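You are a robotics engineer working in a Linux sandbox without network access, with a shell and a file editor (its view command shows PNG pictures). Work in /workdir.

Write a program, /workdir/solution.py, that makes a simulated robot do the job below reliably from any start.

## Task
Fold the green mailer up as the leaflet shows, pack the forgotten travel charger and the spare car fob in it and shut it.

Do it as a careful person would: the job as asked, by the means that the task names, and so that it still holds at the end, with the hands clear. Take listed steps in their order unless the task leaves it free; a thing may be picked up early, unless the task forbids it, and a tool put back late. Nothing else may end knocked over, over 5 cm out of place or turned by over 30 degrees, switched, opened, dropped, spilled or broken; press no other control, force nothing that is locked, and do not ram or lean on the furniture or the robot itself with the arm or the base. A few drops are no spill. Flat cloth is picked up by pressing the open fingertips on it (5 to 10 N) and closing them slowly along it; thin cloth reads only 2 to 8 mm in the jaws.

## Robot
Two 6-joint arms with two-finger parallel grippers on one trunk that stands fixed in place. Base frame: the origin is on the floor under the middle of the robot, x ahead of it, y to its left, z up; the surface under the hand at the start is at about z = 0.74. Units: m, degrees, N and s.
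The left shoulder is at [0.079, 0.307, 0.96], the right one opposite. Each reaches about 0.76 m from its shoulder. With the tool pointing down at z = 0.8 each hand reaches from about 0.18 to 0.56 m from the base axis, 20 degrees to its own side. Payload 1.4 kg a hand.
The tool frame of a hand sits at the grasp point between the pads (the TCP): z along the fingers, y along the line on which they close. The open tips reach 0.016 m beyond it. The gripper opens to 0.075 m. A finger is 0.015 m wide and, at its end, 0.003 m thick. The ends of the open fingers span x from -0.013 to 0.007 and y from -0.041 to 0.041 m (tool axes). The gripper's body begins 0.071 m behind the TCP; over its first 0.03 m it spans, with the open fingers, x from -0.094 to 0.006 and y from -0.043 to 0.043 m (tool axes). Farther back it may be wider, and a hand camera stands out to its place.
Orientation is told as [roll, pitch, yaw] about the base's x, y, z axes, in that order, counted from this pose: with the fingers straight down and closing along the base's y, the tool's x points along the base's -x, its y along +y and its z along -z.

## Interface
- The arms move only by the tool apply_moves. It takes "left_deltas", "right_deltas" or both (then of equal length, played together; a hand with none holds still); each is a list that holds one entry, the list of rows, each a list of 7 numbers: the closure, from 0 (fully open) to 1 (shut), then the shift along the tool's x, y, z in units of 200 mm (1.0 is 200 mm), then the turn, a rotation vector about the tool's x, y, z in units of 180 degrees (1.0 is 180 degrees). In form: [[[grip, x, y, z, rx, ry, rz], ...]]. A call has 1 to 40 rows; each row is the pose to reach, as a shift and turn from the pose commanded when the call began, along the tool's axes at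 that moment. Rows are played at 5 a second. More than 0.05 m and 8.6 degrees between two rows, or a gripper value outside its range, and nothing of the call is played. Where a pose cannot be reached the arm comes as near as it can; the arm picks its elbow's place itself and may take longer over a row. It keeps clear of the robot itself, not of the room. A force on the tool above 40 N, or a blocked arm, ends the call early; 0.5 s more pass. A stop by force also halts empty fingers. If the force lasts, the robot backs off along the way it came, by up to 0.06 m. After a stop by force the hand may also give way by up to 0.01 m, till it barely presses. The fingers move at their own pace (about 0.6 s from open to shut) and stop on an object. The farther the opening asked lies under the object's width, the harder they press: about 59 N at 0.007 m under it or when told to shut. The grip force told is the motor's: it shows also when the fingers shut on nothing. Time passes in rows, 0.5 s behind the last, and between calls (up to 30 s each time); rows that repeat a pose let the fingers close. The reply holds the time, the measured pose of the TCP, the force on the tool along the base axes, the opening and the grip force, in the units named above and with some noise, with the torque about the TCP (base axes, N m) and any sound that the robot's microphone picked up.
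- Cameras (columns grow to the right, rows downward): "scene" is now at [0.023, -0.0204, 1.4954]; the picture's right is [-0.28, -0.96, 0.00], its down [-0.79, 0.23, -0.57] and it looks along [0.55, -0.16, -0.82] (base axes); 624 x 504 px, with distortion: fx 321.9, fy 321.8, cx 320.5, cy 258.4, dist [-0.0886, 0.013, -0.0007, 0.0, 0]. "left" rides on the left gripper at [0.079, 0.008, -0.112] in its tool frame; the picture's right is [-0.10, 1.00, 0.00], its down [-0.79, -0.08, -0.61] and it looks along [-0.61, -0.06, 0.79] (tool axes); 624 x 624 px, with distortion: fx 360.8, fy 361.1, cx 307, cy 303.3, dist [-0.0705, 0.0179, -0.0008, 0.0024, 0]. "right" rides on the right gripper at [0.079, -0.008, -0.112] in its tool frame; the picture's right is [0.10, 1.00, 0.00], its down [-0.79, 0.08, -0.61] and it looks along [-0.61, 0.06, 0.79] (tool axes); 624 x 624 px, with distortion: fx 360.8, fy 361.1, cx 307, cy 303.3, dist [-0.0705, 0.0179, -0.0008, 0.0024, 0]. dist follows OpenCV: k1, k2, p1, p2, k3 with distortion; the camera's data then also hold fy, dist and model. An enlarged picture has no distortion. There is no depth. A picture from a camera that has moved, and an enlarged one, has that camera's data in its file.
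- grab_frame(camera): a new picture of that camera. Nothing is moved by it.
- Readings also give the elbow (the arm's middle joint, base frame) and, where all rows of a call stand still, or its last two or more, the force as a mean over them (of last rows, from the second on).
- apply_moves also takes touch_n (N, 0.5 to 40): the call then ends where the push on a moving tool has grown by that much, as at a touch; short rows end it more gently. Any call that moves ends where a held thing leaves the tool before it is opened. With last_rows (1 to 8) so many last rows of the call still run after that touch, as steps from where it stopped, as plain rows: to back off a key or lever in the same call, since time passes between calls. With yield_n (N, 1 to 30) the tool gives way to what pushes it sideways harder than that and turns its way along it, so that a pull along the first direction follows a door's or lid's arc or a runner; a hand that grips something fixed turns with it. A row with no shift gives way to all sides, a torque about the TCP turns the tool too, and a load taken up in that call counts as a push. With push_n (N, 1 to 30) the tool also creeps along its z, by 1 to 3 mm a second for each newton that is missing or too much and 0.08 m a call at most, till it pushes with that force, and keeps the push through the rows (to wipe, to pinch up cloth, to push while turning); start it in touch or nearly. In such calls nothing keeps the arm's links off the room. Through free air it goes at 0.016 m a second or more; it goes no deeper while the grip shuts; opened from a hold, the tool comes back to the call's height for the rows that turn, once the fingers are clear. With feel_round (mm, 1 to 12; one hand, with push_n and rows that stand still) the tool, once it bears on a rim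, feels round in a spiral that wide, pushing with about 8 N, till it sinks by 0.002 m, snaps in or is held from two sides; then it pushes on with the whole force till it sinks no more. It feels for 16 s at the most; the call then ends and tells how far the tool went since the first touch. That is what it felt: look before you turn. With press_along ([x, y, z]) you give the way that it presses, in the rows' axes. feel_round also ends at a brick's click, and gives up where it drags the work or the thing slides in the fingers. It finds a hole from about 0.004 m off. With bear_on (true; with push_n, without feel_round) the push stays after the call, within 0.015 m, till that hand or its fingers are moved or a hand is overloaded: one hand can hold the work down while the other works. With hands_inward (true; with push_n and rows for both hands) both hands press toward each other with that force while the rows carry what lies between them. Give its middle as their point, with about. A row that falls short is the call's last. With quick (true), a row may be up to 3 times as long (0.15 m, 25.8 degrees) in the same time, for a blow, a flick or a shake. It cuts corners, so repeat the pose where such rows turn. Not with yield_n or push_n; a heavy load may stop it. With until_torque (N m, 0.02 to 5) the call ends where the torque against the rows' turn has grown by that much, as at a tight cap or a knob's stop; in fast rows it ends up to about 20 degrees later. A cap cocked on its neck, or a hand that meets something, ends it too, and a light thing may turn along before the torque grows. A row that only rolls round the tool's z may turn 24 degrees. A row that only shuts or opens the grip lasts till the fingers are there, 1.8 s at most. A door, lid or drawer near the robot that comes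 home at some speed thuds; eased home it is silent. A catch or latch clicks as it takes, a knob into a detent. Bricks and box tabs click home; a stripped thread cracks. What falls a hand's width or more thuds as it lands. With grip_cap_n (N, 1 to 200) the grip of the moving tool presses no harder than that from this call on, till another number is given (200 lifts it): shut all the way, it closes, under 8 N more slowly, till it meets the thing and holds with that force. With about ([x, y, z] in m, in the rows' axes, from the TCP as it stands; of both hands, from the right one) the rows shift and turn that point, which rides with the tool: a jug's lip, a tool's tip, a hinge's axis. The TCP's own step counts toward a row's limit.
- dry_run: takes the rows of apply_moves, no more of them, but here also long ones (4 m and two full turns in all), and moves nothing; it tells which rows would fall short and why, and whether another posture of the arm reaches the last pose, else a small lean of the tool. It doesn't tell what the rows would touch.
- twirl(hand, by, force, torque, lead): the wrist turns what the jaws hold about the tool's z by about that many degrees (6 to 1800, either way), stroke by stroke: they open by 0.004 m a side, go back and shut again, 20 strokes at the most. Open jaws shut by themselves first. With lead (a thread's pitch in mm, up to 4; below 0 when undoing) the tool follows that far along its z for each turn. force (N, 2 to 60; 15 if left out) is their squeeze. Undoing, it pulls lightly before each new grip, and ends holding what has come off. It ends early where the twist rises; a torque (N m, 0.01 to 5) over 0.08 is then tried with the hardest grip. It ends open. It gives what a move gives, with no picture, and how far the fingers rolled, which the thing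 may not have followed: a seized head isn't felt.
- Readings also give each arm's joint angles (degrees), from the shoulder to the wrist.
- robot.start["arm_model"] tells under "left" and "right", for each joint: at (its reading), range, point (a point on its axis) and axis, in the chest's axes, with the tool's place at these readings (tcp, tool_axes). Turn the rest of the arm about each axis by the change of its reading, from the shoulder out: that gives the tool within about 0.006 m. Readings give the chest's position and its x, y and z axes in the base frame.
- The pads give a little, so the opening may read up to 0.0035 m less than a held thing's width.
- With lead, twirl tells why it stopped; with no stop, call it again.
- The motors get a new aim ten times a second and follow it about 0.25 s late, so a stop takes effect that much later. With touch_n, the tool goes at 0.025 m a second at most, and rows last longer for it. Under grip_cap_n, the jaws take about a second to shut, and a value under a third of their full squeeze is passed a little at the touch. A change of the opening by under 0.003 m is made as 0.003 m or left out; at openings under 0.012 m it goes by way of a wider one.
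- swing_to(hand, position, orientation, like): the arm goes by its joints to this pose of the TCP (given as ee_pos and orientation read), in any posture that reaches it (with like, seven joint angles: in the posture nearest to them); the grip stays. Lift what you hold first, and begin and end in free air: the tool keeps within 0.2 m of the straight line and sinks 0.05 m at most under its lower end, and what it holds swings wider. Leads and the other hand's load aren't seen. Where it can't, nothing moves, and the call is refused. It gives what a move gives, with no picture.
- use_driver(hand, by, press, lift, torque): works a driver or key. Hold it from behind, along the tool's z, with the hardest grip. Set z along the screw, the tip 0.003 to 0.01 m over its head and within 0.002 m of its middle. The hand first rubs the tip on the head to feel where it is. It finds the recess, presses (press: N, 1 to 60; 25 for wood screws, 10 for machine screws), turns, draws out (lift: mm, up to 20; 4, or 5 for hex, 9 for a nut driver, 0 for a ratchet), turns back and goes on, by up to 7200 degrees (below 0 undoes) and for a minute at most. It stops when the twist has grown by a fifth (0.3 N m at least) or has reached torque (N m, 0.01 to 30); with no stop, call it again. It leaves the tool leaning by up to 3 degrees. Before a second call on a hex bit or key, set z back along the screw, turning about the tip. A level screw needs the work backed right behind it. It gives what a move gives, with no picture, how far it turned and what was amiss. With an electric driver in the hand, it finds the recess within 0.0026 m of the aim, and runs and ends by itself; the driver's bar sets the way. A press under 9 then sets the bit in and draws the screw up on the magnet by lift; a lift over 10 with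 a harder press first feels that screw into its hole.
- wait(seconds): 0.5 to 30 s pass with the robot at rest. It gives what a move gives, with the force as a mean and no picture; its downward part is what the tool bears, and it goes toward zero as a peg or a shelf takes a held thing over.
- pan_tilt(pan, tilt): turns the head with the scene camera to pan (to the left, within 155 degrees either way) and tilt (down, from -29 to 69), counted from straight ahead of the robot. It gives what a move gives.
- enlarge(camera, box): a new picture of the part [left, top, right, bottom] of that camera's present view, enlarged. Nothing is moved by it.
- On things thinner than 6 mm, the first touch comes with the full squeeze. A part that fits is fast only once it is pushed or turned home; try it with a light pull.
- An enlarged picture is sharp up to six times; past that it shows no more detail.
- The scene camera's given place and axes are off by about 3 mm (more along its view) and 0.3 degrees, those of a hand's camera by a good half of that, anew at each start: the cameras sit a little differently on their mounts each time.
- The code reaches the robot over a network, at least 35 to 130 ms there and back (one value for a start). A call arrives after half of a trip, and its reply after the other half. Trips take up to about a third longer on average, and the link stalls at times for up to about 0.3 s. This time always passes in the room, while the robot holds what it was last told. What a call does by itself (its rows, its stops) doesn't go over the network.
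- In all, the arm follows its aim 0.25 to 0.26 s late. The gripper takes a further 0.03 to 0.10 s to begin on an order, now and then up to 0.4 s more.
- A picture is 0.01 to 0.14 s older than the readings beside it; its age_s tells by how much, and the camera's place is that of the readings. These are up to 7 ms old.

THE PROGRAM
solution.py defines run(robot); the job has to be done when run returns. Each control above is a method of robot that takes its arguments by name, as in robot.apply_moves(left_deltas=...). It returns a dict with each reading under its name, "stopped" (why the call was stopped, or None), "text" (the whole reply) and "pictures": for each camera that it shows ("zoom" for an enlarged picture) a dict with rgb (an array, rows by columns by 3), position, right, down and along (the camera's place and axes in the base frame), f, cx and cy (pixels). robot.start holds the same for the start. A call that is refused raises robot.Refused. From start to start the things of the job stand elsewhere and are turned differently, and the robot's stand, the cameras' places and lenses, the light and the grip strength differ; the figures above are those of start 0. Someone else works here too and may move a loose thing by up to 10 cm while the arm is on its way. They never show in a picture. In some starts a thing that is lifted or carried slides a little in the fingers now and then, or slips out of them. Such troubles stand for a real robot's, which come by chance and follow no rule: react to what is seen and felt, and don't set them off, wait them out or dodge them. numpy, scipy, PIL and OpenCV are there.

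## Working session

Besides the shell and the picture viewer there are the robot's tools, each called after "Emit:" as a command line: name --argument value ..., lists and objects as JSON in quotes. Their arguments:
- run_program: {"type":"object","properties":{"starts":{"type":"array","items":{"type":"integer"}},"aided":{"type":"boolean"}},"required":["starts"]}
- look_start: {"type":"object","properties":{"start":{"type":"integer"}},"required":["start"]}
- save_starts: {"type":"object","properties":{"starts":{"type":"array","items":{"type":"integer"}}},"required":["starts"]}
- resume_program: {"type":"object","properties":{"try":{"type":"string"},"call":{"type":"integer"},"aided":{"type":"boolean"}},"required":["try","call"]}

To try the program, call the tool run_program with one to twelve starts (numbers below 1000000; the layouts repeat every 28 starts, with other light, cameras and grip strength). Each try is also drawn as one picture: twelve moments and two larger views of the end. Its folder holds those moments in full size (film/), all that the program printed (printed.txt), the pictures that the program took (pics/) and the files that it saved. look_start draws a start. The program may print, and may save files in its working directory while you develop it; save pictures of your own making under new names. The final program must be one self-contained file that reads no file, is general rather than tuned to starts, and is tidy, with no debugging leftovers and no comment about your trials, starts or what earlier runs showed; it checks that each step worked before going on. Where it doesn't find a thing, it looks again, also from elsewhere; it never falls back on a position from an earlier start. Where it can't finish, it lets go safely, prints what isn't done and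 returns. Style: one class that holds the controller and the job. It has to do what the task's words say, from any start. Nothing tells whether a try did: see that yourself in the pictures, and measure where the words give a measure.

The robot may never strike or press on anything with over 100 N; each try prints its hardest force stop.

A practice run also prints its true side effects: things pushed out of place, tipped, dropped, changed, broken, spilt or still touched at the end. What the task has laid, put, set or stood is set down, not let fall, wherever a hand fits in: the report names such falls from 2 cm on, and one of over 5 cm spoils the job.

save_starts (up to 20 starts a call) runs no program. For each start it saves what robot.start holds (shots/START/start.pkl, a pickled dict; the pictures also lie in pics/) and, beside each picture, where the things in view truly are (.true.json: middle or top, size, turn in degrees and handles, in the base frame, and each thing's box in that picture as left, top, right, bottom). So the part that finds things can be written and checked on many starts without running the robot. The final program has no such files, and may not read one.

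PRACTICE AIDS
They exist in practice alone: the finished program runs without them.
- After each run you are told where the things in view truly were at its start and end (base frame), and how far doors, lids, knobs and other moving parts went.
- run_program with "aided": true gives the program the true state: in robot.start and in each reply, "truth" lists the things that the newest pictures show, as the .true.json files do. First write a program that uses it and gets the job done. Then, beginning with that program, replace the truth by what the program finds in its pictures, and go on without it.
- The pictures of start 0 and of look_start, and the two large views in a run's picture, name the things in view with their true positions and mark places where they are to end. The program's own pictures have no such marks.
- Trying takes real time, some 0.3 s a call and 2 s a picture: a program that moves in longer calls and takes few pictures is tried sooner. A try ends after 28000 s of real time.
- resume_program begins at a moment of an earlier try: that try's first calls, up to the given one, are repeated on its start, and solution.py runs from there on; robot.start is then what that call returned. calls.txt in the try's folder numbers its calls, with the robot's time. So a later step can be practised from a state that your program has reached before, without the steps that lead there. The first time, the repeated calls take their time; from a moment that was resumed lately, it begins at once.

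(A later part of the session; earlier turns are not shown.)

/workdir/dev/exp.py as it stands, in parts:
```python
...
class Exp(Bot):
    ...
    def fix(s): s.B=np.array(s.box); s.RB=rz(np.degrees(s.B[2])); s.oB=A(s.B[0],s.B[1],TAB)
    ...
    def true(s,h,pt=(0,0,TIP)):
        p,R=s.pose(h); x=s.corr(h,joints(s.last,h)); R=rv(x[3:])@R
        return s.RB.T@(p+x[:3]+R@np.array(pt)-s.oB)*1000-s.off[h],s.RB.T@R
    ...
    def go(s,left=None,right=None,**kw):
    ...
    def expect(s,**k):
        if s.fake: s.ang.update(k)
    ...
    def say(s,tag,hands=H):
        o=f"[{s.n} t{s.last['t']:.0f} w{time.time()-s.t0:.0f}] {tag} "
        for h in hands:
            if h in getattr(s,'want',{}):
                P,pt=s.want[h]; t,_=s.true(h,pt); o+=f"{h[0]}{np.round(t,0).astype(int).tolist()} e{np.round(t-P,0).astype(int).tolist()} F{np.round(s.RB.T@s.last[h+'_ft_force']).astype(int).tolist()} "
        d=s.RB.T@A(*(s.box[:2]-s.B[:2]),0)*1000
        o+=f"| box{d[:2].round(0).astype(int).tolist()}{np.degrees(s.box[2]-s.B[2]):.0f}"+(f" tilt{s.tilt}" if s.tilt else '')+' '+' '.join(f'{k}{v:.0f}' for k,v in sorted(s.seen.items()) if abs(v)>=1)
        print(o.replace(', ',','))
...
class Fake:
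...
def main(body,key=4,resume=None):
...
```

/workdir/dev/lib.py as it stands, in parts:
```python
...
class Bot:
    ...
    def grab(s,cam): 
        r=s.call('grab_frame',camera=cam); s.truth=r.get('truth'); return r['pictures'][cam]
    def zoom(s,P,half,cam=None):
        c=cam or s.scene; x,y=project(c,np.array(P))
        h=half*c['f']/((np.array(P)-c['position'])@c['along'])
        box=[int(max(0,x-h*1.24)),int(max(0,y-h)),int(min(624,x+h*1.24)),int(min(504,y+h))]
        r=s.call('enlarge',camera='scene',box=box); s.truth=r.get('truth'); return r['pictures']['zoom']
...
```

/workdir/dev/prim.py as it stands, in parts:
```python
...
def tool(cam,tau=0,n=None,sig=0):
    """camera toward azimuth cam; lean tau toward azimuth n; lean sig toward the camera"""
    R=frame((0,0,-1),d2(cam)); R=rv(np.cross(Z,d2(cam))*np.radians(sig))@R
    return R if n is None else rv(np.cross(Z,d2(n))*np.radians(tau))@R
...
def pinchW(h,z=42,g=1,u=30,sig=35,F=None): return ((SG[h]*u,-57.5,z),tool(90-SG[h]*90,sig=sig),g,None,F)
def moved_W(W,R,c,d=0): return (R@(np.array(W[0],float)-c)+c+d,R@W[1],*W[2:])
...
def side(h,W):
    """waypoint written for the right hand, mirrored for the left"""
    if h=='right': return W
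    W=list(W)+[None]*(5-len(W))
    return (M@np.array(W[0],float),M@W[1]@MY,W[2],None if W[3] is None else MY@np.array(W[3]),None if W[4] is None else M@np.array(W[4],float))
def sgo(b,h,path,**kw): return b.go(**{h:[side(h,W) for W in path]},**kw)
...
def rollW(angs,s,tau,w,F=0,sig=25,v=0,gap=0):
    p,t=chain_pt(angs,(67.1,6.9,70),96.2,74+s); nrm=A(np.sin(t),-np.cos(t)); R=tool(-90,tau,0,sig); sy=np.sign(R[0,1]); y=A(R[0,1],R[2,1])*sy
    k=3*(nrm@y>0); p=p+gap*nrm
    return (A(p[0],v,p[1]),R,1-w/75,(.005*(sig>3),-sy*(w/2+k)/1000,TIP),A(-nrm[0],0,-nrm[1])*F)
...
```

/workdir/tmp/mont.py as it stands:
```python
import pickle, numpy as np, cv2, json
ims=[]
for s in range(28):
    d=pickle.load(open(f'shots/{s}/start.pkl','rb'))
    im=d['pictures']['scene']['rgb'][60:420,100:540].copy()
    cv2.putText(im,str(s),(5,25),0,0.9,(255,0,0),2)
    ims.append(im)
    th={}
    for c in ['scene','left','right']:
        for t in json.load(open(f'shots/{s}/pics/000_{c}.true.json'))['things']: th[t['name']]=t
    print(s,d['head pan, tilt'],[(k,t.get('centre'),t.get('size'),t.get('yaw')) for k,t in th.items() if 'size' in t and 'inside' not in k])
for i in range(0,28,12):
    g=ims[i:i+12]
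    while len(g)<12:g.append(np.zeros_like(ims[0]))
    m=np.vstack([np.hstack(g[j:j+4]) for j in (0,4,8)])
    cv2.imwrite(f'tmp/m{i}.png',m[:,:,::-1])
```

```bash
cd /workdir; cat dev/lib.py dev/exp.py
```

```text
import numpy as np, cv2, pickle, time, os
from scipy.spatial.transform import Rotation as Rot, Slerp
R0=np.diag([-1.,1,-1])
def rpy(r,p,y): return Rot.from_euler('xyz',[r,p,y],degrees=True).as_matrix()@R0
def torpy(R): return Rot.from_matrix(R@R0).as_euler('xyz',degrees=True)
def rv(v): return Rot.from_rotvec(v).as_matrix()
def logR(R): return Rot.from_matrix(R).as_rotvec()
def rx(a): return rv([np.radians(a),0,0])
def ry(a): return rv([0,np.radians(a),0])
def rz(a): return rv([0,0,np.radians(a)])
A=lambda *a: np.array(a,float)
np.set_printoptions(precision=4,suppress=True,linewidth=200)
class Bot:
    def __init__(s,robot,cmd=None):
        s.r=robot; s.last=robot.start; s.log=[]; s.t0=time.time(); s.n=0
        s.cmd={h:[*s.pose(h),0.0 if s.last[h+'_grip_width']>0.05 else 1.0] for h in('left','right')}
        if cmd: s.cmd=cmd
    def pose(s,h): return np.array(s.last[h+'_ee_pos']),rpy(*s.last[h+'_orientation'])
    def call(s,name,**kw):
        r=getattr(s.r,name)(**kw); s.n+=1
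        if 'left_ee_pos' in r: s.last=r
        s.log.append(dict(n=s.n,name=name,kw=kw,r=r,state={k:v for k,v in s.last.items() if k not in('pictures',)},cmd={h:[np.copy(x) for x in c] for h,c in s.cmd.items()},wall=time.time()-s.t0))
        return r
    def save(s): pickle.dump(s.log,open('log.pkl','wb'))
    def interp(s,paths,v,w):
        n=max(len(p) for p in paths.values()); out={h:[] for h in paths}; cur={h:s.cmd[h] for h in paths}
        for i in range(n):
            nx={}
            for h,p in paths.items():
                q=list(p[min(i,len(p)-1)]); q+= [None]*(3-len(q))
                nx[h]=[cur[h][j] if q[j] is None else q[j] for j in range(3)]
            k=max(max(np.linalg.norm(nx[h][0]-cur[h][0])/(v/5),np.degrees(np.linalg.norm(logR(cur[h][1].T@nx[h][1])))/(w/5)) for h in paths)
            k=max(1,int(np.ceil(k-1e-6)))
            for h in paths:
                d=logR(cur[h][1].T@nx[h][1])
                for j in range(1,k+1): out[h].append([cur[h][0]+(nx[h][0]-cur[h][0])*j/k,cur[h][1]@rv(d*j/k),cur[h][2]+(nx[h][2]-cur[h][2])*j/k if getattr(s,'smooth',0) else nx[h][2]])
            cur=nx
        return out
    def move(s,left=None,right=None,v=0.15,w=40,**kw):
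        paths={h:p for h,p in(('left',left),('right',right)) if p}
        rows=s.interp(paths,v,w); n=len(next(iter(rows.values())))
        for i in range(0,n,40):
            a={}
            for h in paths:
                p0,Rr,_=s.cmd[h]
                a[h+'_deltas']=[[[float(g),*map(float,Rr.T@(p-p0)/0.2),*map(float,logR(Rr.T@R)/np.pi)] for p,R,g in rows[h][i:i+40]]]
                s.cmd[h]=rows[h][i:i+40][-1]
            r=s.call('apply_moves',**a,**kw)
            if r['stopped']:
                print('  STOP',r['stopped'])
                for h in paths: s.cmd[h]=[*s.pose(h),s.cmd[h][2]]
                break
        return r
    def rep(s,tag,hands=('left','right')):
        for h in hands:
            p,R=s.pose(h); c=s.cmd[h]
            print(f"[{s.n} t={s.last['t']} w={time.time()-s.t0:.0f}] {tag} {h[0]} p",np.round(p*1000,1),'err',np.round((p-c[0])*1000,1),np.round(np.degrees(logR(R@c[1].T)),1),'F',s.last[h+'_ft_force'],'g',s.last[h+'_grip_width'])
    def grab(s,cam): 
        r=s.call('grab_frame',camera=cam); s.truth=r.get('truth'); return r['pictures'][cam]
    def zoom(s,P,half,cam=None):
        c=cam or s.scene; x,y=project(c,np.array(P))
        h=half*c['f']/((np.array(P)-c['position'])@c['along'])
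        box=[int(max(0,x-h*1.24)),int(max(0,y-h)),int(min(624,x+h*1.24)),int(min(504,y+h))]
        r=s.call('enlarge',camera='scene',box=box); s.truth=r.get('truth'); return r['pictures']['zoom']
def project(c,P):
    d=P-np.array(c['position']); z=d@c['along']; x=d@c['right']/z; y=d@c['down']/z
    if 'dist' in c:
        k1,k2,p1,p2,k3=c['dist']; r2=x*x+y*y; k=1+k1*r2+k2*r2*r2+k3*r2**3
        x,y=x*k+2*p1*x*y+p2*(r2+2*x*x),y*k+p1*(r2+2*y*y)+2*p2*x*y
    return np.stack([c['cx']+c['f']*x,c['cy']+c.get('fy',c['f'])*y],-1)
from blank import *; from kin import *
H=('left','right'); TIP=0.016; TAB=0.74; STIFF=A(75,75,70,10.5,11,10)
def unit(v): v=np.array(v,float); return v/np.linalg.norm(v)
def frame(z,x):
    z=unit(z); x=unit(np.array(x,float)-z*(np.array(x)@z)); return np.c_[x,np.cross(z,x),z]
def lean(t,az,x):
    t=np.radians(t); az=np.radians(az); return frame((-np.sin(t)*np.cos(az),-np.sin(t)*np.sin(az),-np.cos(t)),x)
SHORT={'right front ear':'RFE','left front ear':'LFE','right back ear':'RBE','left back ear':'LBE','front wall':'F','back wall':'B','lid':'L','tuck flap':'T','right lid wing':'RW','left lid wing':'LW','right outer wall':'RO','right wall top':'RT','right inner wall':'RI','left outer wall':'LO','left wall top':'LT','left inner wall':'LI'}
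class Stop(Exception): pass
class Exp(Bot):
    def __init__(s,robot,key,resume=None):
        Bot.__init__(s,robot); s.key=key; st=pickle.load(open(f'/workdir/shots/{key}/start.pkl','rb'))
        s.K={h:Kin(st,h) for h in H}; s.z={h:np.zeros(12) for h in H}; s.ang={}; s.off={h:np.zeros(3) for h in H}; s.box=None; s.upd(robot.start)
        f=f'/workdir/dev/cal{key}.pkl'
        if os.path.exists(f): s.z=pickle.load(open(f,'rb'))
        s.q={h:joints(s.last,h) for h in H}; s.fake=isinstance(robot,Fake)
        s.fix()
        if resume:
            import glob
            l=[l for l in pickle.load(open(glob.glob(f'/workdir/runs/{resume[0]}*/log.pkl')[0],'rb')) if l['n']==resume[1]][0]
            s.cmd=l['cmd']; s.n=resume[1]; s.last=l['state']; s.upd(l['r']); s.off=l.get('off',s.off); s.ang.update(l.get('ang',{})); s.box=l.get('B',s.box); s.fix(); s.box=l.get('box',s.box); s.q={h:joints(s.last,h) for h in H}
            if s.fake: robot.st=dict(l['state']); robot.P={h:tuple(s.cmd[h][:2]) for h in H}; robot.q=dict(s.q)
    def upd(s,r):
        s.seen={}
        if getattr(s,'fake',0) and getattr(s,'live',0): return
        for t in r.get('truth',[]):
            if t['name']=='green mailer': s.box=A(*t['centre'][:2],np.radians(t['yaw'])); s.boxz=t['centre'][2]; s.tilt=t['tilt']
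            elif t['name'][13:] in SHORT: s.seen[SHORT[t['name'][13:]]]=t['now']
        if not getattr(s,'fake',0): s.ang.update(s.seen)
    def fix(s): s.B=np.array(s.box); s.RB=rz(np.degrees(s.B[2])); s.oB=A(s.B[0],s.B[1],TAB)
    def call(s,name,**kw):
        r=Bot.call(s,name,**kw); s.upd(r); s.log[-1].update(off={h:s.off[h].copy() for h in H},box=s.box,B=s.B,ang=dict(s.ang))
        for x in r.get('text','').split('\n'):
            if any(w in x for w in('reach','sound','click','thud','crack','heard')): print('  !!',x)
        if name=='apply_moves' and not getattr(s,'fake',0) and ('out of reach' in r['text'] or (r['stopped'] and not kw.get('touch_n'))): print(r['stopped']); s.say('FAIL'); raise Stop
        return r
    def corr(s,h,q):
        return s.K[h].fk(q,True)[2]@s.z[h][:6]
    def true(s,h,pt=(0,0,TIP)):
        p,R=s.pose(h); x=s.corr(h,joints(s.last,h)); R=rv(x[3:])@R
        return s.RB.T@(p+x[:3]+R@np.array(pt)-s.oB)*1000-s.off[h],s.RB.T@R
    def tocmd(s,h,P,R,pt,F=None):
        R=s.RB@R; c=s.oB+s.RB@(np.array(P)+s.off[h])/1000; p=c-R@np.array(pt)
        q,e=s.K[h].ik(p,R,s.q[h]); x=s.corr(h,q); p=p-x[:3]; R=rv(-x[3:])@R
        q,e=s.K[h].ik(p,R,q); s.q[h]=q
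        if F is not None:
            F=s.RB@np.array(F,float); q=q+s.K[h].fk(q,True)[2].T@np.r_[F,np.cross(R@np.array(pt),F)]/STIFF; p,R=s.K[h].fk(q)
        m=s.K[h].margin(q)
        if e>1e-3 or m.min()<1: print('  IK?',h,np.round(P),np.degrees(q).round(0),e)
        return p,R
    def go(s,left=None,right=None,**kw):
        a={}
        if s.fake and os.environ.get('AUDIT'):
            import model
            ideal=s.__dict__.setdefault('ideal',dict(s.cmd)); keep=s.cmd; s.cmd=ideal
            pa={h:[(s.oB+s.RB@np.array(w[0])/1000-s.RB@w[1]@np.array(w[3] if len(w)>3 and w[3] is not None else (0,0,TIP)),s.RB@w[1],w[2]) for w in p] for h,p in(('left',left),('right',right)) if p}
            rows=s.interp(pa,.06,25); s.cmd=keep; model.audit(s,rows)
            for h in rows: ideal[h]=rows[h][-1]
        for h,path in(('left',left),('right',right)):
            if path:
                a[h]=[]
                for w in path:
                    P,R,g=w[:3]; pt=w[3] if len(w)>3 and w[3] is not None else (0,0,TIP); a[h].append((*s.tocmd(h,P,R,pt,w[4] if len(w)>4 else None),g))
                s.__dict__.setdefault('want',{})[h]=(np.array(P,float),pt)
        return s.move(**a,**kw)
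    def expect(s,**k):
        if s.fake: s.ang.update(k)
    def zero(s,h,axis=2):
        P,pt=s.want[h]
        if not s.fake: s.off[h][axis]+=s.true(h,pt)[0][axis]-P[axis]
    def say(s,tag,hands=H):
        o=f"[{s.n} t{s.last['t']:.0f} w{time.time()-s.t0:.0f}] {tag} "
        for h in hands:
            if h in getattr(s,'want',{}):
                P,pt=s.want[h]; t,_=s.true(h,pt); o+=f"{h[0]}{np.round(t,0).astype(int).tolist()} e{np.round(t-P,0).astype(int).tolist()} F{np.round(s.RB.T@s.last[h+'_ft_force']).astype(int).tolist()} "
        d=s.RB.T@A(*(s.box[:2]-s.B[:2]),0)*1000
        o+=f"| box{d[:2].round(0).astype(int).tolist()}{np.degrees(s.box[2]-s.B[2]):.0f}"+(f" tilt{s.tilt}" if s.tilt else '')+' '+' '.join(f'{k}{v:.0f}' for k,v in sorted(s.seen.items()) if abs(v)>=1)
        print(o.replace(', ',','))
    def calibrate(s):
        park={'left':(A(.3,.35,.95),rpy(0,0,0),1),'right':(A(.3,-.35,.95),rpy(0,0,0),1)}; D={h:[] for h in H}
        views=[((.38,.14,.84),(0,0,-30)),((.40,.14,.84),(0,0,-90)),((.38,.16,.84),(-35,0,0)),((.42,.12,.86),(0,-25,-40)),((.32,.12,.84),(0,0,10))]
        for P,o in views:
            s.move(left=[(A(*P),rpy(*o),1)]*3,right=[(A(P[0],-P[1],P[2]),rpy(-o[0],o[1],-o[2]),1)]*3)
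            for h in H:
                c=s.grab(h); pm,Rm=s.pose(h); x,E,n=fit_hand(c,pm,s.B)
                D[h].append((c,s.K[h].fk(joints(s.last,h),True)[2],pm,Rm,*E,x))
        s.solve(D)
    def solve(s,D):
        for h in H:
            sig=np.r_[[.03]*6,[.0015]*3,[.003]*3]
            def cor(z,d): return d[1]@z[:6]+np.r_[d[3]@z[6:9],d[3]@z[9:]]
            F=lambda y: np.concatenate([((d[7]-cor(y*sig,d))/np.r_[[.001]*3,[.004]*3]) for d in D[h]]+[y])
            r=least_squares(F,np.zeros(12),loss='soft_l1'); s.z[h]=r.x*sig
            print(h,np.degrees(s.z[h][:6]).round(1),(s.z[h][6:9]*1000).round(1),[len(d[4]) for d in D[h]],'res',np.abs(r.fun[:-12]).reshape(-1,6).mean(0).round(1))
        pickle.dump(s.z,open(f'/workdir/dev/cal{s.key}.pkl','wb'))
class Fake:
    fake=True
    def __init__(s,key):
        import json
        s.start=pickle.load(open(f'/workdir/shots/{key}/start.pkl','rb')); s.start['truth']=json.load(open(f'/workdir/shots/{key}/pics/000_scene.true.json'))['things']
        s.st=dict(s.start); s.K={h:Kin(s.start,h) for h in H}; s.P={h:(np.array(s.st[h+'_ee_pos']),rpy(*s.st[h+'_orientation'])) for h in H}; s.q={h:joints(s.st,h) for h in H}; s.trace=[]
    def apply_moves(s,**kw):
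        s.st=dict(s.st,text='')
        for h in H:
            if h+'_deltas' in kw:
                p0,R=s.P[h]; bad=None
                for row in kw[h+'_deltas'][0]:
                    p=p0+R@row[1:4]*.2; Rr=R@rv(np.array(row[4:])*np.pi); s.q[h],e=s.K[h].ik(p,Rr,s.q[h]); m=s.K[h].margin(s.q[h])
                    if e>1e-3 or m.min()<1: bad=(h,p.round(3),np.degrees(s.q[h]).round(0))
                if bad: s.st['text']+=f'out of reach {bad}\n'
                s.P[h]=(p,Rr); s.st[h+'_ee_pos']=p; s.st[h+'_orientation']=torpy(Rr); s.st[h+'_joint angles']=np.insert(np.degrees(s.q[h]),2,0); n=len(kw[h+'_deltas'][0])
        s.st['t']+=n*.2+.55
        return s.st
    def __getattr__(s,k): return lambda **kw: dict(s.st,text='',pictures={**s.start['pictures'],'zoom':s.start['pictures']['scene']})

def main(body,key=4,resume=None):
    def run(robot):
        b=Exp(robot,key,resume)
        b.live=1
        try: b.scene=b.grab('scene'); body(b)
        except Stop: pass
        finally:
            if not b.fake: b.save()
    return run
```

Emit:
resume_program --try "034_start26" --call 83 --aided true

```text
start 26: the program ran to its end; ended at 170 s after 16 calls; force stops 0; side effects: lp box front is still touched; lp box left inner is still touched; picture: runs/035_start26/film.png
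truly, at the start (base frame, m): green mailer middle [0.391, 0.058, 0.741], turned -167.0 degrees; forgotten travel charger middle [0.384, 0.519, 0.75], turned 21.0 degrees; green mailer inside top [0.392, 0.054, 0.743], turned -167.0 degrees; spare car fob middle [0.504, -0.335, 0.748], turned 76.0 degrees; green mailer tuck flap middle [0.449, -0.202, 0.741], turned to -0.0 degrees (shut 90.0, open 0.0); green mailer right lid wing middle [0.323, -0.143, 0.741], turned to 0.0 degrees (shut 90.0, open 0.0); green mailer lid middle [0.43, -0.119, 0.741], turned to -0.0 degrees (shut 90.0, open 0.0)
truly, at the end (base frame, m): green mailer middle [0.384, -0.015, 0.742], turned -90.0 degrees; green mailer inside top [0.388, -0.015, 0.743], turned -90.0 degrees; green mailer left inner wall middle [0.384, 0.076, 0.818], turned to 66.8 degrees (shut 90.0, open 0.0); green mailer front wall middle [0.326, -0.015, 0.775], turned to 89.8 degrees (shut 90.0, open 0.0); green mailer left wall top middle [0.384, 0.109, 0.806], turned to 33.6 degrees (shut 90.0, open 0.0); green mailer left outer wall middle [0.384, 0.095, 0.772], turned to 65.0 degrees (shut 90.0, open 0.0); green mailer left front ear middle [0.352, 0.076, 0.774], turned to 93.4 degrees (shut 90.0, open 0.0); green mailer left back ear middle [0.432, 0.08, 0.781], turned to 84.2 degrees (shut 90.0, open 0.0); green mailer right front ear middle [0.326, -0.134, 0.774], turned to -0.7 degrees (shut 90.0, open 0.0); green mailer left lid wing middle [0.493, 0.094, 0.853], turned to 0.2 degrees (shut 90.0, open 0.0); green mailer right outer wall middle [0.383, -0.145, 0.742], turned to 0.7 degrees (shut 90.0, open 0.0); green mailer back wall middle [0.456, -0.015, 0.772], turned to 65.1 degrees (shut 90.0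, open 0.0); green mailer lid middle [0.493, -0.015, 0.853], turned to 0.6 degrees (shut 90.0, open 0.0); green mailer right wall top middle [0.383, -0.182, 0.743], turned to 0.4 degrees (shut 90.0, open 0.0); green mailer right back ear middle [0.455, -0.134, 0.77], turned to -0.9 degrees (shut 90.0, open 0.0); green mailer right inner wall middle [0.383, -0.218, 0.744], turned to 0.2 degrees (shut 90.0, open 0.0)
truly, parts that move: green mailer tuck flap turns from 90 (shut) to 0 (open) degrees: -0 at the start, -0 to -0 on the way, -0 at the end; green mailer right lid wing turns from 90 (shut) to 0 (open) degrees: 0 at the start, 0 to 0.2 on the way, 0.2 at the end; green mailer lid turns from 90 (shut) to 0 (open) degrees: -0 at the start, -0 to 1.6 on the way, 0.6 at the end; green mailer front wall turns from 90 (shut) to 0 (open) degrees: 88.5 at the start, 88.5 to 91.2 on the way, 89.8 at the end; green mailer right front ear turns from 90 (shut) to 0 (open) degrees: -0.7 at the start, -0.7 to -0.7 on the way, -0.7 at the end; green mailer right outer wall turns from 90 (shut) to 0 (open) degrees: 0.1 at the start, 0.1 to 2.2 on the way, 0.7 at the end; green mailer back wall turns from 90 (shut) to 0 (open) degrees: 71.4 at the start, 64.3 to 79.2 on the way, 65.1 at the end; green mailer right wall top turns from 90 (shut) to 0 (open) degrees: -0.1 at the start, -0.1 to 0.4 on the way, 0.4 at the end
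[85 t155 w7] tilt l[-255,1,41] e[0,1,1] F[1,0,0] r[34,-49,63] e[0,1,0] F[1,-3,0] | box[8,0]0 tilt8 B65 F90 L2 LBE84 LFE94 RO2
[86 t157 w12] under l[-219,-1,4] e[-1,-1,-2] F[-1,0,-1] | box[8,0]0 tilt8 B65 F90 L2 LBE84 LFE94 RO2
[87 t158 w16] down l[-220,0,3] e[-2,0,-3] F[0,1,0] r[34,-58,43] e[4,-1,0] F[3,0,2] | box[13,-3]-1 B65 F91 L2 LBE84 LFE94 LI1 LO3 LT2
[88 t160 w22] up55 l[-141,1,112] e[-1,1,-1] F[-1,1,0] | box[13,-3]-1 B65 F91 L2 LBE84 LFE94 LI7 LO56 LT8
[89 t161 w29] up88 l[-48,0,95] e[-2,0,2] F[-2,-2,2] | box[13,-3]-1 B65 F91 L2 LBE94 LFE94 LI14 LO90 LT43
[91 t163 w36] 202 l[-44,0,59] e[-2,0,5] F[-1,-2,3] | box[13,-3]-1 B64 F91 L2 LBE96 LFE94 LI66 LO90 LT48
[93 t164 w43] 224 l[-47,4,44] e[5,4,8] F[-1,-2,4] | box[12,-3]-1 B64 F91 L2 LBE90 LFE94 LI88 LO89 LT42
[94 t165 w46] 248 l[-54,7,38] e[14,7,16] F[0,-3,6] | box[9,-1]0 B64 F90 L2 LBE89 LFE94 LI98 LO89 LT38
[96 t167 w53] 270 l[-66,9,36] e[22,9,20] F[1,-3,9] | box[10,0]0 B64 F90 L2 LBE89 LFE94 LI104 LO89 LT34
[97 t168 w56] squeeze l[-66,9,36] e[22,9,20] F[1,-3,8] | box[10,0]0 B64 F90 L2 LBE89 LFE94 LI104 LO89 LT33
0.0416
stopped in row 5 (left hand): the held thing left the tool; the commanded pose is now the measured one
[99 t170 w65] FAIL l[-90,-2,85] e[-2,-2,-2] F[2,2,-1] r[28,-60,43] e[-2,-2,0] F[0,0,0] | box[4,-5]1 B65 F90 LBE84 LFE93 LI67 LO65 LT34
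```

```bash
cd /workdir; cat dev/kin.py dev/blank.py dev/model.py dev/mont.py; cat tmp/w5.py | head -40
```

```text
import numpy as np
from lib import *
IDX=[0,1,3,4,5,6]
def rodr(a,t):
    K=np.array([[0,-a[2],a[1]],[a[2],0,-a[0]],[-a[1],a[0],0]]); return np.eye(3)+np.sin(t)*K+(1-np.cos(t))*K@K
class Kin:
    def __init__(s,start,h):
        m=start['arm_model'][h]; C=np.array(start['chest axes']).T; c=np.array(start['chest position'])
        s.q0=np.radians(np.array(m['at'])[IDX]); s.lim=np.radians(np.array(m['range'])[IDX]); s.lim[2,1]=np.radians(168)
        s.pt=np.array(m['point'])[IDX]@C.T+c; s.ax=np.array(m['axis'])[IDX]@C.T; s.ax/=np.linalg.norm(s.ax,axis=1)[:,None]
        s.p=C@m['tcp']+c; s.R=Rot.from_matrix(C@np.array(m['tool_axes']).T).as_matrix()
    def fk(s,q,full=False):
        R=np.eye(3); t=np.zeros(3); P=[];W=[]
        for i in range(6):
            P.append(R@s.pt[i]+t); W.append(R@s.ax[i])
            Ri=rodr(s.ax[i],q[i]-s.q0[i]); t=t+R@(s.pt[i]-Ri@s.pt[i]); R=R@Ri
        p=R@s.p+t; R=R@s.R
        if not full: return p,R
        P=np.array(P);W=np.array(W)
        return p,R,np.vstack([np.cross(W,p-P).T,W.T]),P,W
    def ik(s,p,R,q=None,it=40):
        q=np.array(s.q0 if q is None else q,float)
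        for _ in range(it):
            pp,RR,J,_,_=s.fk(q,True); e=np.r_[p-pp,0.2*logR(R@RR.T)]
            if np.linalg.norm(e)<1e-5: break
            J=J*np.array([1,1,1,.2,.2,.2])[:,None]
            d=np.linalg.solve(J.T@J+1e-5*np.eye(6),J.T@e); q=q+d*min(1,0.4/np.abs(d).max())
        return q,np.linalg.norm(e)
    def margin(s,q): return np.degrees(np.minimum(q-s.lim[:,0],s.lim[:,1]-q))
def joints(r,h): return np.radians(np.array(r[h+'_joint angles'])[IDX])
import numpy as np, cv2
from lib import *
from scipy.ndimage import map_coordinates
from scipy.optimize import least_squares
T=0.003
def arc(c,r,a0,a1,n): return [(c[0]+r*np.cos(a),c[1]+r*np.sin(a)) for a in np.radians(np.linspace(a0,a1,n))]
HALF=arc((0,-124.5),10.5,90,0,5)+[(93,-124.5),(93,-122.5),(121,-121),(145.8,-107.5),(145.8,-64),(142.5,-60.5),(96,-60.5),(96,-58.5),(163.3,-58.5),(163.3,-54.7),(234.5,-51.5),(234.5,51.5),(163.3,54.7),(163.3,58.5),(96,58.5),(96,60.5),(142.5,60.5),(145.8,64),(145.8,107.5),(121,121),(93,122.5),(93,124.6),(85.5,124.6),(85.5,126.5),(95,127.5),(105,132),(115,139.5),(125,150),(134,161),(142.3,173.5),(142.3,208.5),(85.5,228.5),(85.5,236.3),(80,236.3)]+arc((60,276),20,0,90,6)
OUT=np.array(HALF+[(-u,v) for u,v in HALF[::-1]][:-1])/1000
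def green(rgb):
    a=rgb.astype('f4')+4; return (a[...,1]-a[...,0])/(a[...,1]+a[...,0])
def samples(poly,step):
    P=[];N=[]
    for a,b in zip(poly,np.roll(poly,-1,0)):
        L=np.linalg.norm(b-a)
        if L<0.006: continue
        n=max(1,int((L-0.004)/step)); d=(b-a)/L
        for t in (np.arange(n)+.5)/n: P.append(a+d*(0.002+t*(L-0.004))); N.append([d[1],-d[0]])
    return np.array(P),np.array(N)
SP,SN=samples(OUT,0.004)
keep=~((np.abs(np.abs(SP[:,1])-.0595)<.002)&(np.abs(SP[:,0])<.148))
SP,SN=SP[keep],SN[keep]
def moved(c,x,about=None):
    c=dict(c); R=rv(x[3:]); p=np.array(c['position']); o=p if about is None else about
    c['position']=o+R@(p-o)+x[:3]
    for k in('right','down','along'): c[k]=R@c[k]
    return c
def world(pose,uv,z):
    a=pose[2]; return np.c_[pose[0]+np.cos(a)*uv[:,0]-np.sin(a)*uv[:,1],pose[1]+np.sin(a)*uv[:,0]+np.cos(a)*uv[:,1],np.broadcast_to(z,len(uv))]
def find_edges(g,c,pose,rng,thr=0.08):
    P=world(pose,SP,0.743); Q=world(pose,SP+SN*0.001,0.743)
    a=project(c,P); t=project(c,world(pose,SP+SN[:,::-1]*[-.001,.001],0.743))-a
    n=np.c_[t[:,1],-t[:,0]]; n/=np.linalg.norm(n,axis=1)[:,None]; n*=np.sign(np.sum(n*(project(c,Q)-a),1))[:,None]
    s=np.arange(-rng,rng+.1,0.5); X=a[:,None]+n[:,None]*s[None,:,None]
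    v=map_coordinates(g,[X[...,1],X[...,0]],order=1,cval=np.nan)
    d=v[:,:-4]-v[:,4:]; d=np.nan_to_num(d); i=d.argmax(1); k=np.arange(len(a))
    w=np.clip(d-0.6*d.max(1,keepdims=True),0,None)*(np.abs(np.arange(d.shape[1])-i[:,None])<4)
    off=(w*s[2:-2]).sum(1)/(w.sum(1)+1e-9)
    ok=(d[k,i]>thr)&((P-c['position'])@c['along']>0.03)&(np.abs(off)<rng-2)
    return a+n*off[:,None],n,ok
def green(rgb):
    a=cv2.GaussianBlur(rgb.astype('f4'),(0,0),.7)+4; m=np.maximum(a[...,0],a[...,2]*.95); return (a[...,1]-m)/(a[...,1]+m)
def rays(c,px):
    px=np.asarray(px,float).reshape(-1,1,2)
    Kc=np.array([[c['f'],0,c['cx']],[0,c.get('fy',c['f']),c['cy']],[0,0,1]])
    n=cv2.undistortPoints(px,Kc,np.array(c.get('dist',np.zeros(5)),float))[:,0]
    return n[:,:1]*c['right']+n[:,1:]*c['down']+c['along']
_m=np.zeros((700,700),'u1'); cv2.fillPoly(_m,[np.round((OUT*1000+[350,250])*16).astype('i4')],1,shift=4)
SDF=cv2.distanceTransform(1-_m,cv2.DIST_L2,5)-cv2.distanceTransform(_m,cv2.DIST_L2,5)
def sdf(pose,P):
    d=P[:,:2]-pose[:2]; c,s=np.cos(pose[2]),np.sin(pose[2])
    return map_coordinates(SDF,[(c*d[:,1]-s*d[:,0])*1000+250,(c*d[:,0]+s*d[:,1])*1000+350],order=1,mode='nearest')
def rim(c):
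    g=green(c['rgb']); m=cv2.morphologyEx((g>.08).astype('u1'),cv2.MORPH_OPEN,np.ones((3,3)))
    m=cv2.morphologyEx(m,cv2.MORPH_CLOSE,np.ones((5,5)))
    lum=cv2.blur(c['rgb'][...,0].astype('f4'),(3,3)); out=cv2.dilate(lum,np.ones((7,7)))
    cs=[k[:,0] for k in cv2.findContours(m,cv2.RETR_EXTERNAL,cv2.CHAIN_APPROX_NONE)[0] if cv2.contourArea(k)>1500]
    if not cs: return np.zeros((0,2))
    p=np.vstack(cs)[::4]; h,w=m.shape
    p=p[(p[:,0]>3)&(p[:,1]>3)&(p[:,0]<w-4)&(p[:,1]<h-4)]
    return p[out[p[:,1],p[:,0]]>1.7*np.median(lum[m>0])]
def fit_hand(c,pm,pose,x0=np.zeros(6)):
    d=rays(c,rim(c)); o=np.array(c['position']); pose=np.array(pose); best=None
    def f(x):
        R=rv(x[3:]); oo=pm+R@(o-pm)+x[:3]; dd=d@R.T; P=oo+dd*((.743-oo[2])/np.minimum(dd[:,2],-.05))[:,None]
        return np.r_[sdf(pose,P),x*[300,300,300,30,30,30]]
    x=x0
    for sc in(12,5,2): x=least_squares(f,x,loss='cauchy',f_scale=sc,x_scale=[.001]*3+[.005]*3).x
    g=green(c['rgb']); P3=world(pose,SP,.743)
    for rng in (6,4,4):
        e,n,ok=find_edges(g,moved(c,x,pm),pose,rng)
        f2=lambda x: np.r_[np.sum((project(moved(c,x,pm),P3[ok])-e[ok])*n[ok],1),x*[30,30,30,3,3,3]]
        x=least_squares(f2,x,loss='cauchy',f_scale=rng/8).x
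    return x,(e[ok],n[ok],P3[ok]),(np.abs(f2(x)[:-6])<.7).sum()
from exp import *
def mir(p): return [(-u,v) for u,v in p][::-1]
def flipv(p): return [(u,-v) for u,v in p][::-1]
def sym(p): return p+mir(p)
EAR=[(93,60.5),(142.5,60.5),(145.8,64),(145.8,107.5),(121,121),(93,122.5)]
WING=[(84.8,126.5),(95,127.5),(105,132),(115,139.5),(125,150),(134,161),(142.3,173.5),(142.3,208.5),(84.8,228.5)]
PAN={'0':(None,None,None,sym([(96.2,-57.5),(96.2,57.5)])),
 'F':('0',(0,-57.5),(0,-1),sym([(93,-124.5),(93,-57.5)])),'B':('0',(0,57.5),(0,1),sym([(93,57.5),(93,124.6)])),
 'L':('B',(0,124.6),(0,1),sym([(84.8,124.6),(84.8,236.3)])),'T':('L',(0,236.3),(0,1),sym([(80,236.3)]+arc((60,276),20,0,90,4)))}
for S,k in(('R',1),('L',-1)):
    m=(lambda p:p) if k>0 else mir
    PAN[S+'FE']=('F',(93*k,0),(k,0),m(flipv(EAR))); PAN[S+'BE']=('B',(93*k,0),(k,0),m(EAR)); PAN[S+'W']=('L',(84.8*k,0),(k,0),m(WING))
    PAN[S+'O']=('0',(96.2*k,0),(k,0),m([(96.2,-58.5),(163.3,-58.5),(163.3,58.5),(96.2,58.5)]))
    PAN[S+'T']=(S+'O',(163.3*k,0),(k,0),m([(163.3,-54.7),(170.2,-54.7),(170.2,54.7),(163.3,54.7)]))
    PAN[S+'I']=(S+'T',(170.2*k,0),(k,0),m([(170.2,-54.7),(234.5,-51.5),(234.5,51.5),(170.2,54.7)]))
def frames(ang):
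    T={}
    for n,(par,p,o,_) in PAN.items():
        if par is None: T[n]=(np.eye(3),np.zeros(3)); continue
        R=rv(np.cross(A(*o,0),[0,0,1])*np.radians(ang.get(n,0))); p=A(*p,1.5); Rp,tp=T[par]; T[n]=(Rp@R,Rp@(p-R@p)+tp)
    return T
def at(ang,n,u,v,z=0): R,t=frames(ang)[n]; return R@A(u,v,z)+t
def hand_pts(w):
    P=[];L=[]
    for sg in(1,-1):
        for s_ in np.arange(0,88,4.):
            for x in np.linspace(-5-min(s_,65),6,int(4+s_/6)):
                for y in(0,np.interp(s_,[0,30,75],[3,7,25])): P.append((x,sg*(w/2+y),16-s_)); L.append('tip' if s_<10 else 'fin')
    for x in np.linspace(-94,6,12):
        for y in np.linspace(-43,43,10):
            for z in(-71,-86,-101): P.append((x,y,z)); L.append('body')
    for a in np.arange(0,6.28,.4):
        for z in np.arange(-230,-100,12): P.append((-45+32*np.cos(a),32*np.sin(a),z)); L.append('wrist')
    for x in np.arange(6,70,8): P.append((x,0,-105)); L.append('stick')
    for x in(64,79,94):
        for y in(-20,0,20):
            for z in(-100,-128): P.append((x,y,z)); L.append('cam')
    return np.array(P),np.array(L)
def poly_d(poly,Q):
    a=np.array(poly,float); e=np.roll(a,-1,0)-a; d=Q[:,None]-a; t=np.clip((d*e).sum(-1)/(e*e).sum(-1),0,1)
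    dist=np.linalg.norm(d-t[...,None]*e,axis=-1).min(1); c=e[:,0]*d[...,1]-e[:,1]*d[...,0]
    return np.where((c>=0).all(1)|(c<=0).all(1),0,dist)
def cloud(W,w=None):
    P,R,g=W[:3]; pt=W[3] if len(W)>3 and W[3] is not None else (0,0,TIP); X,L=hand_pts(75*(1-g) if w is None else w)
    return np.array(P)+(X-np.array(pt)*1000)@R.T,L
def clear(W,ang,lim=8,w=None):
    X,L=cloud(W,w); o=[]
    for n,(R,t) in frames(ang).items():
        Y=(X-t)@R; d=np.hypot(poly_d(PAN[n][3],Y[:,:2]),Y[:,2]-1.5)-1.5
        for part in('tip','fin','body','wrist','stick','cam'):
            m=d[L==part].min()
            if m<lim: o.append(f'{n}/{part}:{m:.0f}')
    i=X[:,2].argmin()
    if L[i]!='tip' and X[i,2]<lim: o.append(f'table/{L[i]}:{X[i,2]:.0f}')
    return ' '.join(o)
_st=pickle.load(open('/workdir/shots/4/start.pkl','rb')); _K={h:Kin(_st,h) for h in H}
def reach(h,W,xc,yc=0,yaw=-90):
    P,R,g=W[:3]; pt=W[3] if len(W)>3 and W[3] is not None else (0,0,TIP); RB=rz(yaw); R=RB@R; p=A(xc,yc,TAB)+RB@np.array(P)/1000-R@np.array(pt)
    q,e=_K[h].ik(p,R,it=80); m=_K[h].margin(q); X=A(xc,yc,TAB)+cloud(W)[0]@RB.T/1000; near=X[(X[:,2]<.90),0].min()
    return ('far' if e>1e-3 else f'j{m.argmin()}:{m.min():.0f}')+(f' near{near:.3f}' if near<.17 else '')
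from scipy.spatial import cKDTree
def tube(a,b,r):
    d=unit(b-a); e=unit(np.cross(d,[.3,.5,.8])); f=np.cross(d,e)
    return np.array([a+(b-a)*t+r*(np.cos(x)*e+np.sin(x)*f) for t in np.linspace(0,1,int(np.linalg.norm(b-a)/.015)+2) for x in np.arange(0,6.28,.5)])
_HP={}
def arm_cloud(K,q,w):
    p,R,J,P,W=K.fk(q,True); w=round(w/5)*5
    if w not in _HP: X,L=hand_pts(w); k=(L!='wrist')|(X[:,2]>-170); _HP[w]=(X[k],L[k])
    X,L=_HP[w]; j5=p+R@A(-.044,0,-.166); o=unit(P[4]-j5)
    parts=[('fore',tube(P[2],P[3],.036)),('j4',tube(P[3]-.045*W[3],P[3]+.045*W[3],.034)),('j45',tube(P[3],j5,.033)),('motor',tube(j5,j5+.085*o,.033))]
    return np.vstack([p+X@R.T/1000]+[x for _,x in parts]),np.concatenate([L]+[[n]*len(x) for n,x in parts])
def audit(b,rows):
    hits={}; T=frames(b.ang)
    def note(k,d,i):
        if k not in hits or d<hits[k][0]: hits[k]=(d,i)
    n=len(next(iter(rows.values()))); fq=b.__dict__.setdefault('aq',dict(b.q)); fw=b.__dict__.setdefault('aw',{h:75*(1-b.cmd[h][2]) for h in H})
    for i in range(n):
        C={}
        for h in H:
            if h in rows: p,R,g=rows[h][i]; fq[h],_=b.K[h].ik(p,R,fq[h]); fw[h]=75*(1-g)
            C[h]=arm_cloud(b.K[h],fq[h],fw[h])
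            if h not in rows: continue
            Xw,L=C[h]; X=(Xw-b.oB)@b.RB*1000
            k=(Xw[:,2]<.9)&(Xw[:,2]>.78)
            if k.any() and Xw[k,0].min()<.165: note(h[0]+':plate',(Xw[k,0].min()-.15)*1000,i)
            j=np.where(np.isin(L,('tip','fin')),1e3,X[:,2]).argmin()
            if X[j,2]<8: note(f'{h[0]}:table/{L[j]}',X[j,2],i)
            for nm,(R,t) in T.items():
                Y=(X-t)@R; k=np.abs(Y[:,2]-1.5)<14
                if not k.any(): continue
                d=np.hypot(poly_d(PAN[nm][3],Y[k,:2]),Y[k,2]-1.5)-1.5
                for part in set(L[k][d<8]): note(f'{h[0]}:{nm}/{part}',d[L[k]==part].min(),i)
        d,j=cKDTree(C['left'][0]).query(C['right'][0]); m=d.argmin()
        if d[m]<.03: note(f"arms {C['left'][1][j[m]]}/{C['right'][1][m]}",d[m]*1000,i)
    if hits: print(f'  near[{b.n+1}/{n}]',' '.join(f'{k}:{d:.0f}@{i}' for k,(d,i) in hits.items()))
import sys,glob,cv2,numpy as np
# mont.py run pattern cols size [first last]
run=sorted(glob.glob(f'/workdir/runs/{sys.argv[1]}*'))[-1]; fs=sorted(sum([glob.glob(f'{run}/pics/*{p}.png') for p in sys.argv[2].split(',')],[])); cols=int(sys.argv[3]); W=int(sys.argv[4])
if len(sys.argv)>5: fs=[f for f in fs if int(sys.argv[5])<=int(f.split('/')[-1].split('_')[0])<=int(sys.argv[6])]
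ims=[]
for f in fs:
    i=cv2.imread(f); i=(255*(i/255.)**.8).astype('u1'); h=int(W*504/624); k=min(W/i.shape[1],h/i.shape[0]); i=cv2.resize(i,None,fx=k,fy=k,interpolation=cv2.INTER_AREA)
    o=np.zeros((h+1,W+1,3),'u1'); o[:i.shape[0],:i.shape[1]]=i; cv2.putText(o,f.split('/')[-1].split('_')[0],(3,18),0,.6,(0,0,255),2); ims.append(o)
while len(ims)%cols: ims.append(0*ims[0])
cv2.imwrite('/workdir/tmp/a.png',np.vstack([np.hstack(ims[i:i+cols]) for i in range(0,len(ims),cols)])); print(len(fs))
import sys; sys.path.insert(0,'/workdir/dev')
from prim import *; from model import *
import model
K=model._K['right']
def ev(W,ang,xc,yc=.04,yaw=-180,h='right',w=0):
    K=model._K[h]; RB=rz(yaw); R=RB@W[1]; o=A(xc,yc,TAB); p=o+RB@np.array(W[0])/1000-R@np.array(W[3] if len(W)>3 and W[3] is not None else (0,0,TIP)); q,e=K.ik(p,R,it=80)
    Xw,L=arm_cloud(K,q,w); X=(Xw-o)@RB*1000; best=(99,'')
    for nm,(R,t) in frames(ang).items():
        Y=(X-t)@R; d=np.hypot(poly_d(PAN[nm][3],Y[:,:2]),Y[:,2]-1.5)-1.5
        if nm=='0': d=np.where(np.isin(L,('tip','fin')),99,d)
        best=min(best,(int(d.min()),nm+'/'+L[d.argmin()]))
    return (-99 if e>1e-3 else int(K.margin(q).min())),best,Xw[:,0][np.isin(L,('cam','body'))].min()
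if __name__=='__main__':
  ang=dict(B=80,L=1,T=12,F=12)
  for xc in (.38,.43):
    for u,z,sig,tau in ((30,265,35,0),(30,265,35,20),(60,265,45,0),(120,210,35,0),(120,220,45,0),(110,230,35,10)):
        r=[ev(((u,v,z),tool(0,tau,90,sig),1),ang,xc) for v in (160,120,80,40,10)]
        print(xc,u,z,sig,tau,min(x[0] for x in r),min(x[1] for x in r),round(min(x[2] for x in r),3))
    for u,sig,v in ((25,35,15),(25,42,15),(10,42,18)):
        print(' down',u,sig,[ev(((u,v,z),tool(0,0,90,sig),1),ang,xc)[:2] for z in (230,150,80,3)])
```

```bash
cd /workdir; python3 dev/mont.py 035 zoom,left 3 520; ls runs/035_start26 runs/035_start26/pics
```

```text
5
runs/035_start26:
calls.txt
film
film.png
log.pkl
pics
printed.txt
solution.py

runs/035_start26/pics:
108_zoom.json
108_zoom.png
109_scene.json
109_scene.png
115_zoom.json
115_zoom.png
118_zoom.json
118_zoom.png
121_zoom.json
121_zoom.png
124_left.json
124_left.png
```

View /workdir/tmp/a.png

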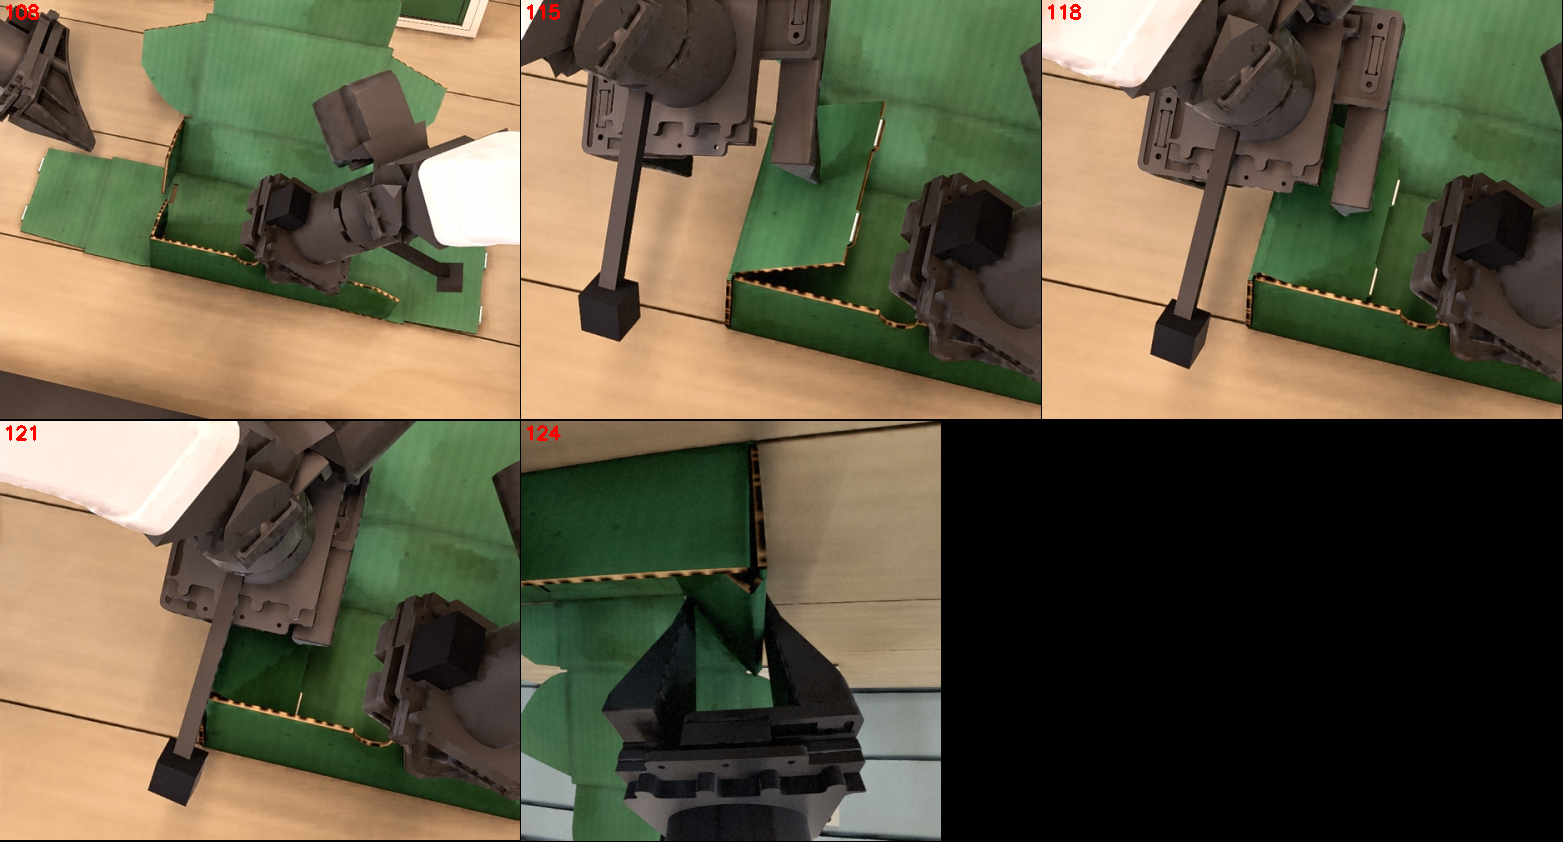

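```bash
cd /workdir
cat >> dev/prim.py <<'EOF'
def lidW(B=90,g=1,F=None,back=0,lid=0,dv=0):
    R=tool(0,sig=55); W=(A(74,57.5,119.5)-R[:,2]*back,R,g,None,F)
    return moved_W(moved_W(W,rx(lid),A(0,57.5,68.5)),rx(B-90),A(0,57.5,1.5),A(0,dv,0))
def side_up(b,h,W0,sig=35):
    o=OTHER[h]; Wl=moved_W(W0[:4],ry(4*SG[o]),A(96*SG[o],0,0))
    T=lambda a,z:((a,0,z),tool(-90,55,0),1)
    b.go(**{o:[Wl],h:[side(h,T(255,40))]},v=.15); b.say('tilt')
    sgo(b,h,[T(252,7),T(218,6)],v=.08); b.say('under',[h])
    b.go(**{o:[W0]},v=.08); b.say('down')
    b.smooth=1
    G=lambda p,**kw: sgo(b,h,[rollW(*x[:5],sig=x[5] if len(x)>5 else sig) for x in p],**kw)
    G([((15,6,6),48,60,0,.3,0),((35,10,10),49,60,0,.5,10),((55,18,15),50,50,0,.7,24)],v=.1); b.say('up55',[h]); b.expect(**{h[0].upper()+'O':60})
    G([((75,28,24),51,35,35,.8),((88,38,34),52,20,75,1)],v=.08); b.say('up88')
    return G
EOF
cat > solution.py <<'EOF'
import sys; sys.path.insert(0,'/workdir/dev')
from prim import *
def body(b):
    b.fix(); h='left'; zoom=lambda: b.zoom(b.oB+A(0,.07,.05),.12)
    b.go(right=[pinchW('right',43,.6)]*2+[pinchW('right',100,.6),((170,10,190),tool(0,sig=45),0),lidW(72,0,back=115),lidW(72,0)],v=.18); b.say('at lid')
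    b.go(right=[lidW(72)]*2); b.say('pinched'); print(b.last['right_grip_width'])
    b.go(right=[lidW(80,F=(0,-1,-5)),lidW(90,F=(0,-2,-6),lid=5),lidW(92,F=(0,-3,-6),lid=8,dv=-4)],v=.06); b.say('upright'); b.expect(B=90,L=8); zoom()
    b.fix(); P,R=b.true('right'); W0=(P,R,1,None,(0,-2,-5))
    G=side_up(b,h,W0); b.expect(LO=90,LT=45,LI=45)
    G([((90,46,44),52,12,75,1.1),((90,57,55),52,8,75,1.3)],v=.06); b.say('202',[h])
    G([((90,68,66),52,4,55,1.5)],v=.06); b.say('224',[h]); b.expect(LO=90,LT=90,LI=90); b.grab(h)
    G([((90,80,78),52,0,32,1.5)],v=.06); b.say('248',[h])
    G([((90,90,90),52,0,9,0)],v=.06); b.say('270',[h])
    b.smooth=0; W=rollW((90,90,90),52,0,9,sig=35); sgo(b,h,[(W[0],W[1],1,W[3])]*2); b.say('squeeze',[h]); print(b.last[h+'_grip_width']); b.grab(h)
    sgo(b,h,[(W[0],W[1],.3,W[3])]*2+[(W[0]+70*Z,W[1],.3,W[3])]); b.say('off',[h]); zoom()
run=main(body,26,('034',83))
if __name__=='__main__':
    os.chdir('/tmp'); run(Fake(26))
EOF
AUDIT=1 python3 solution.py | grep -E "IK|reach|Error|near|File"
```

```text
  IK? right [168. 114. 176.] [ -1.  61.  35.  99.  33. -89.] 1.8554911368187047e-06
  !! out of reach ('right', array([ 0.502, -0.168,  0.91 ]), array([  2.,  56.,  48.,  88.,  32., -84.]))
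  near[86/2] r:L/fin:7@0 r:T/fin:3@0 r:RW/fin:-1@0
  near[87/6] r:RW/fin:4@0
  near[89/8] r:L/fin:1@0 r:T/fin:3@0 r:RW/fin:-1@0 r:RW/body:6@7
  near[90/6] l:LI/tip:-1@5 l:LI/fin:4@5
  near[91/1] r:RW/body:1@0
  near[93/7] l:LI/fin:-1@6 l:T/body:6@6 l:LO/tip:8@6 l:LT/tip:8@6 l:LI/tip:8@6
  near[94/4] l:T/body:-1@0 l:LI/tip:-1@2 l:LI/fin:-1@3
  near[95/2] l:T/motor:3@1 l:LI/fin:-1@0 l:LBE/tip:7@1 l:LBE/fin:8@1
  near[97/2] l:T/motor:4@1 l:LBE/tip:-0@1 l:LBE/fin:-0@1 l:LO/tip:2@1 l:LO/fin:2@1 l:LT/fin:2@1 l:LFE/fin:7@1
  near[98/1] l:T/motor:5@0 l:LFE/tip:1@0 l:LFE/fin:1@0 l:LBE/tip:-1@0 l:LBE/fin:-1@0 l:LO/tip:-0@0 l:LO/fin:-0@0 l:LT/fin:-0@0 l:LI/tip:0@0 l:LI/fin:0@0
  near[99/2] l:T/motor:5@0 l:LFE/tip:0@0 l:LFE/fin:-1@0 l:LBE/tip:-0@0 l:LBE/fin:-1@0 l:LO/tip:-1@0 l:LO/fin:-1@0 l:LT/fin:-1@0 l:LI/tip:-1@0 l:LI/fin:0@0
  near[101/8] l:T/motor:3@3 l:T/body:0@7
```

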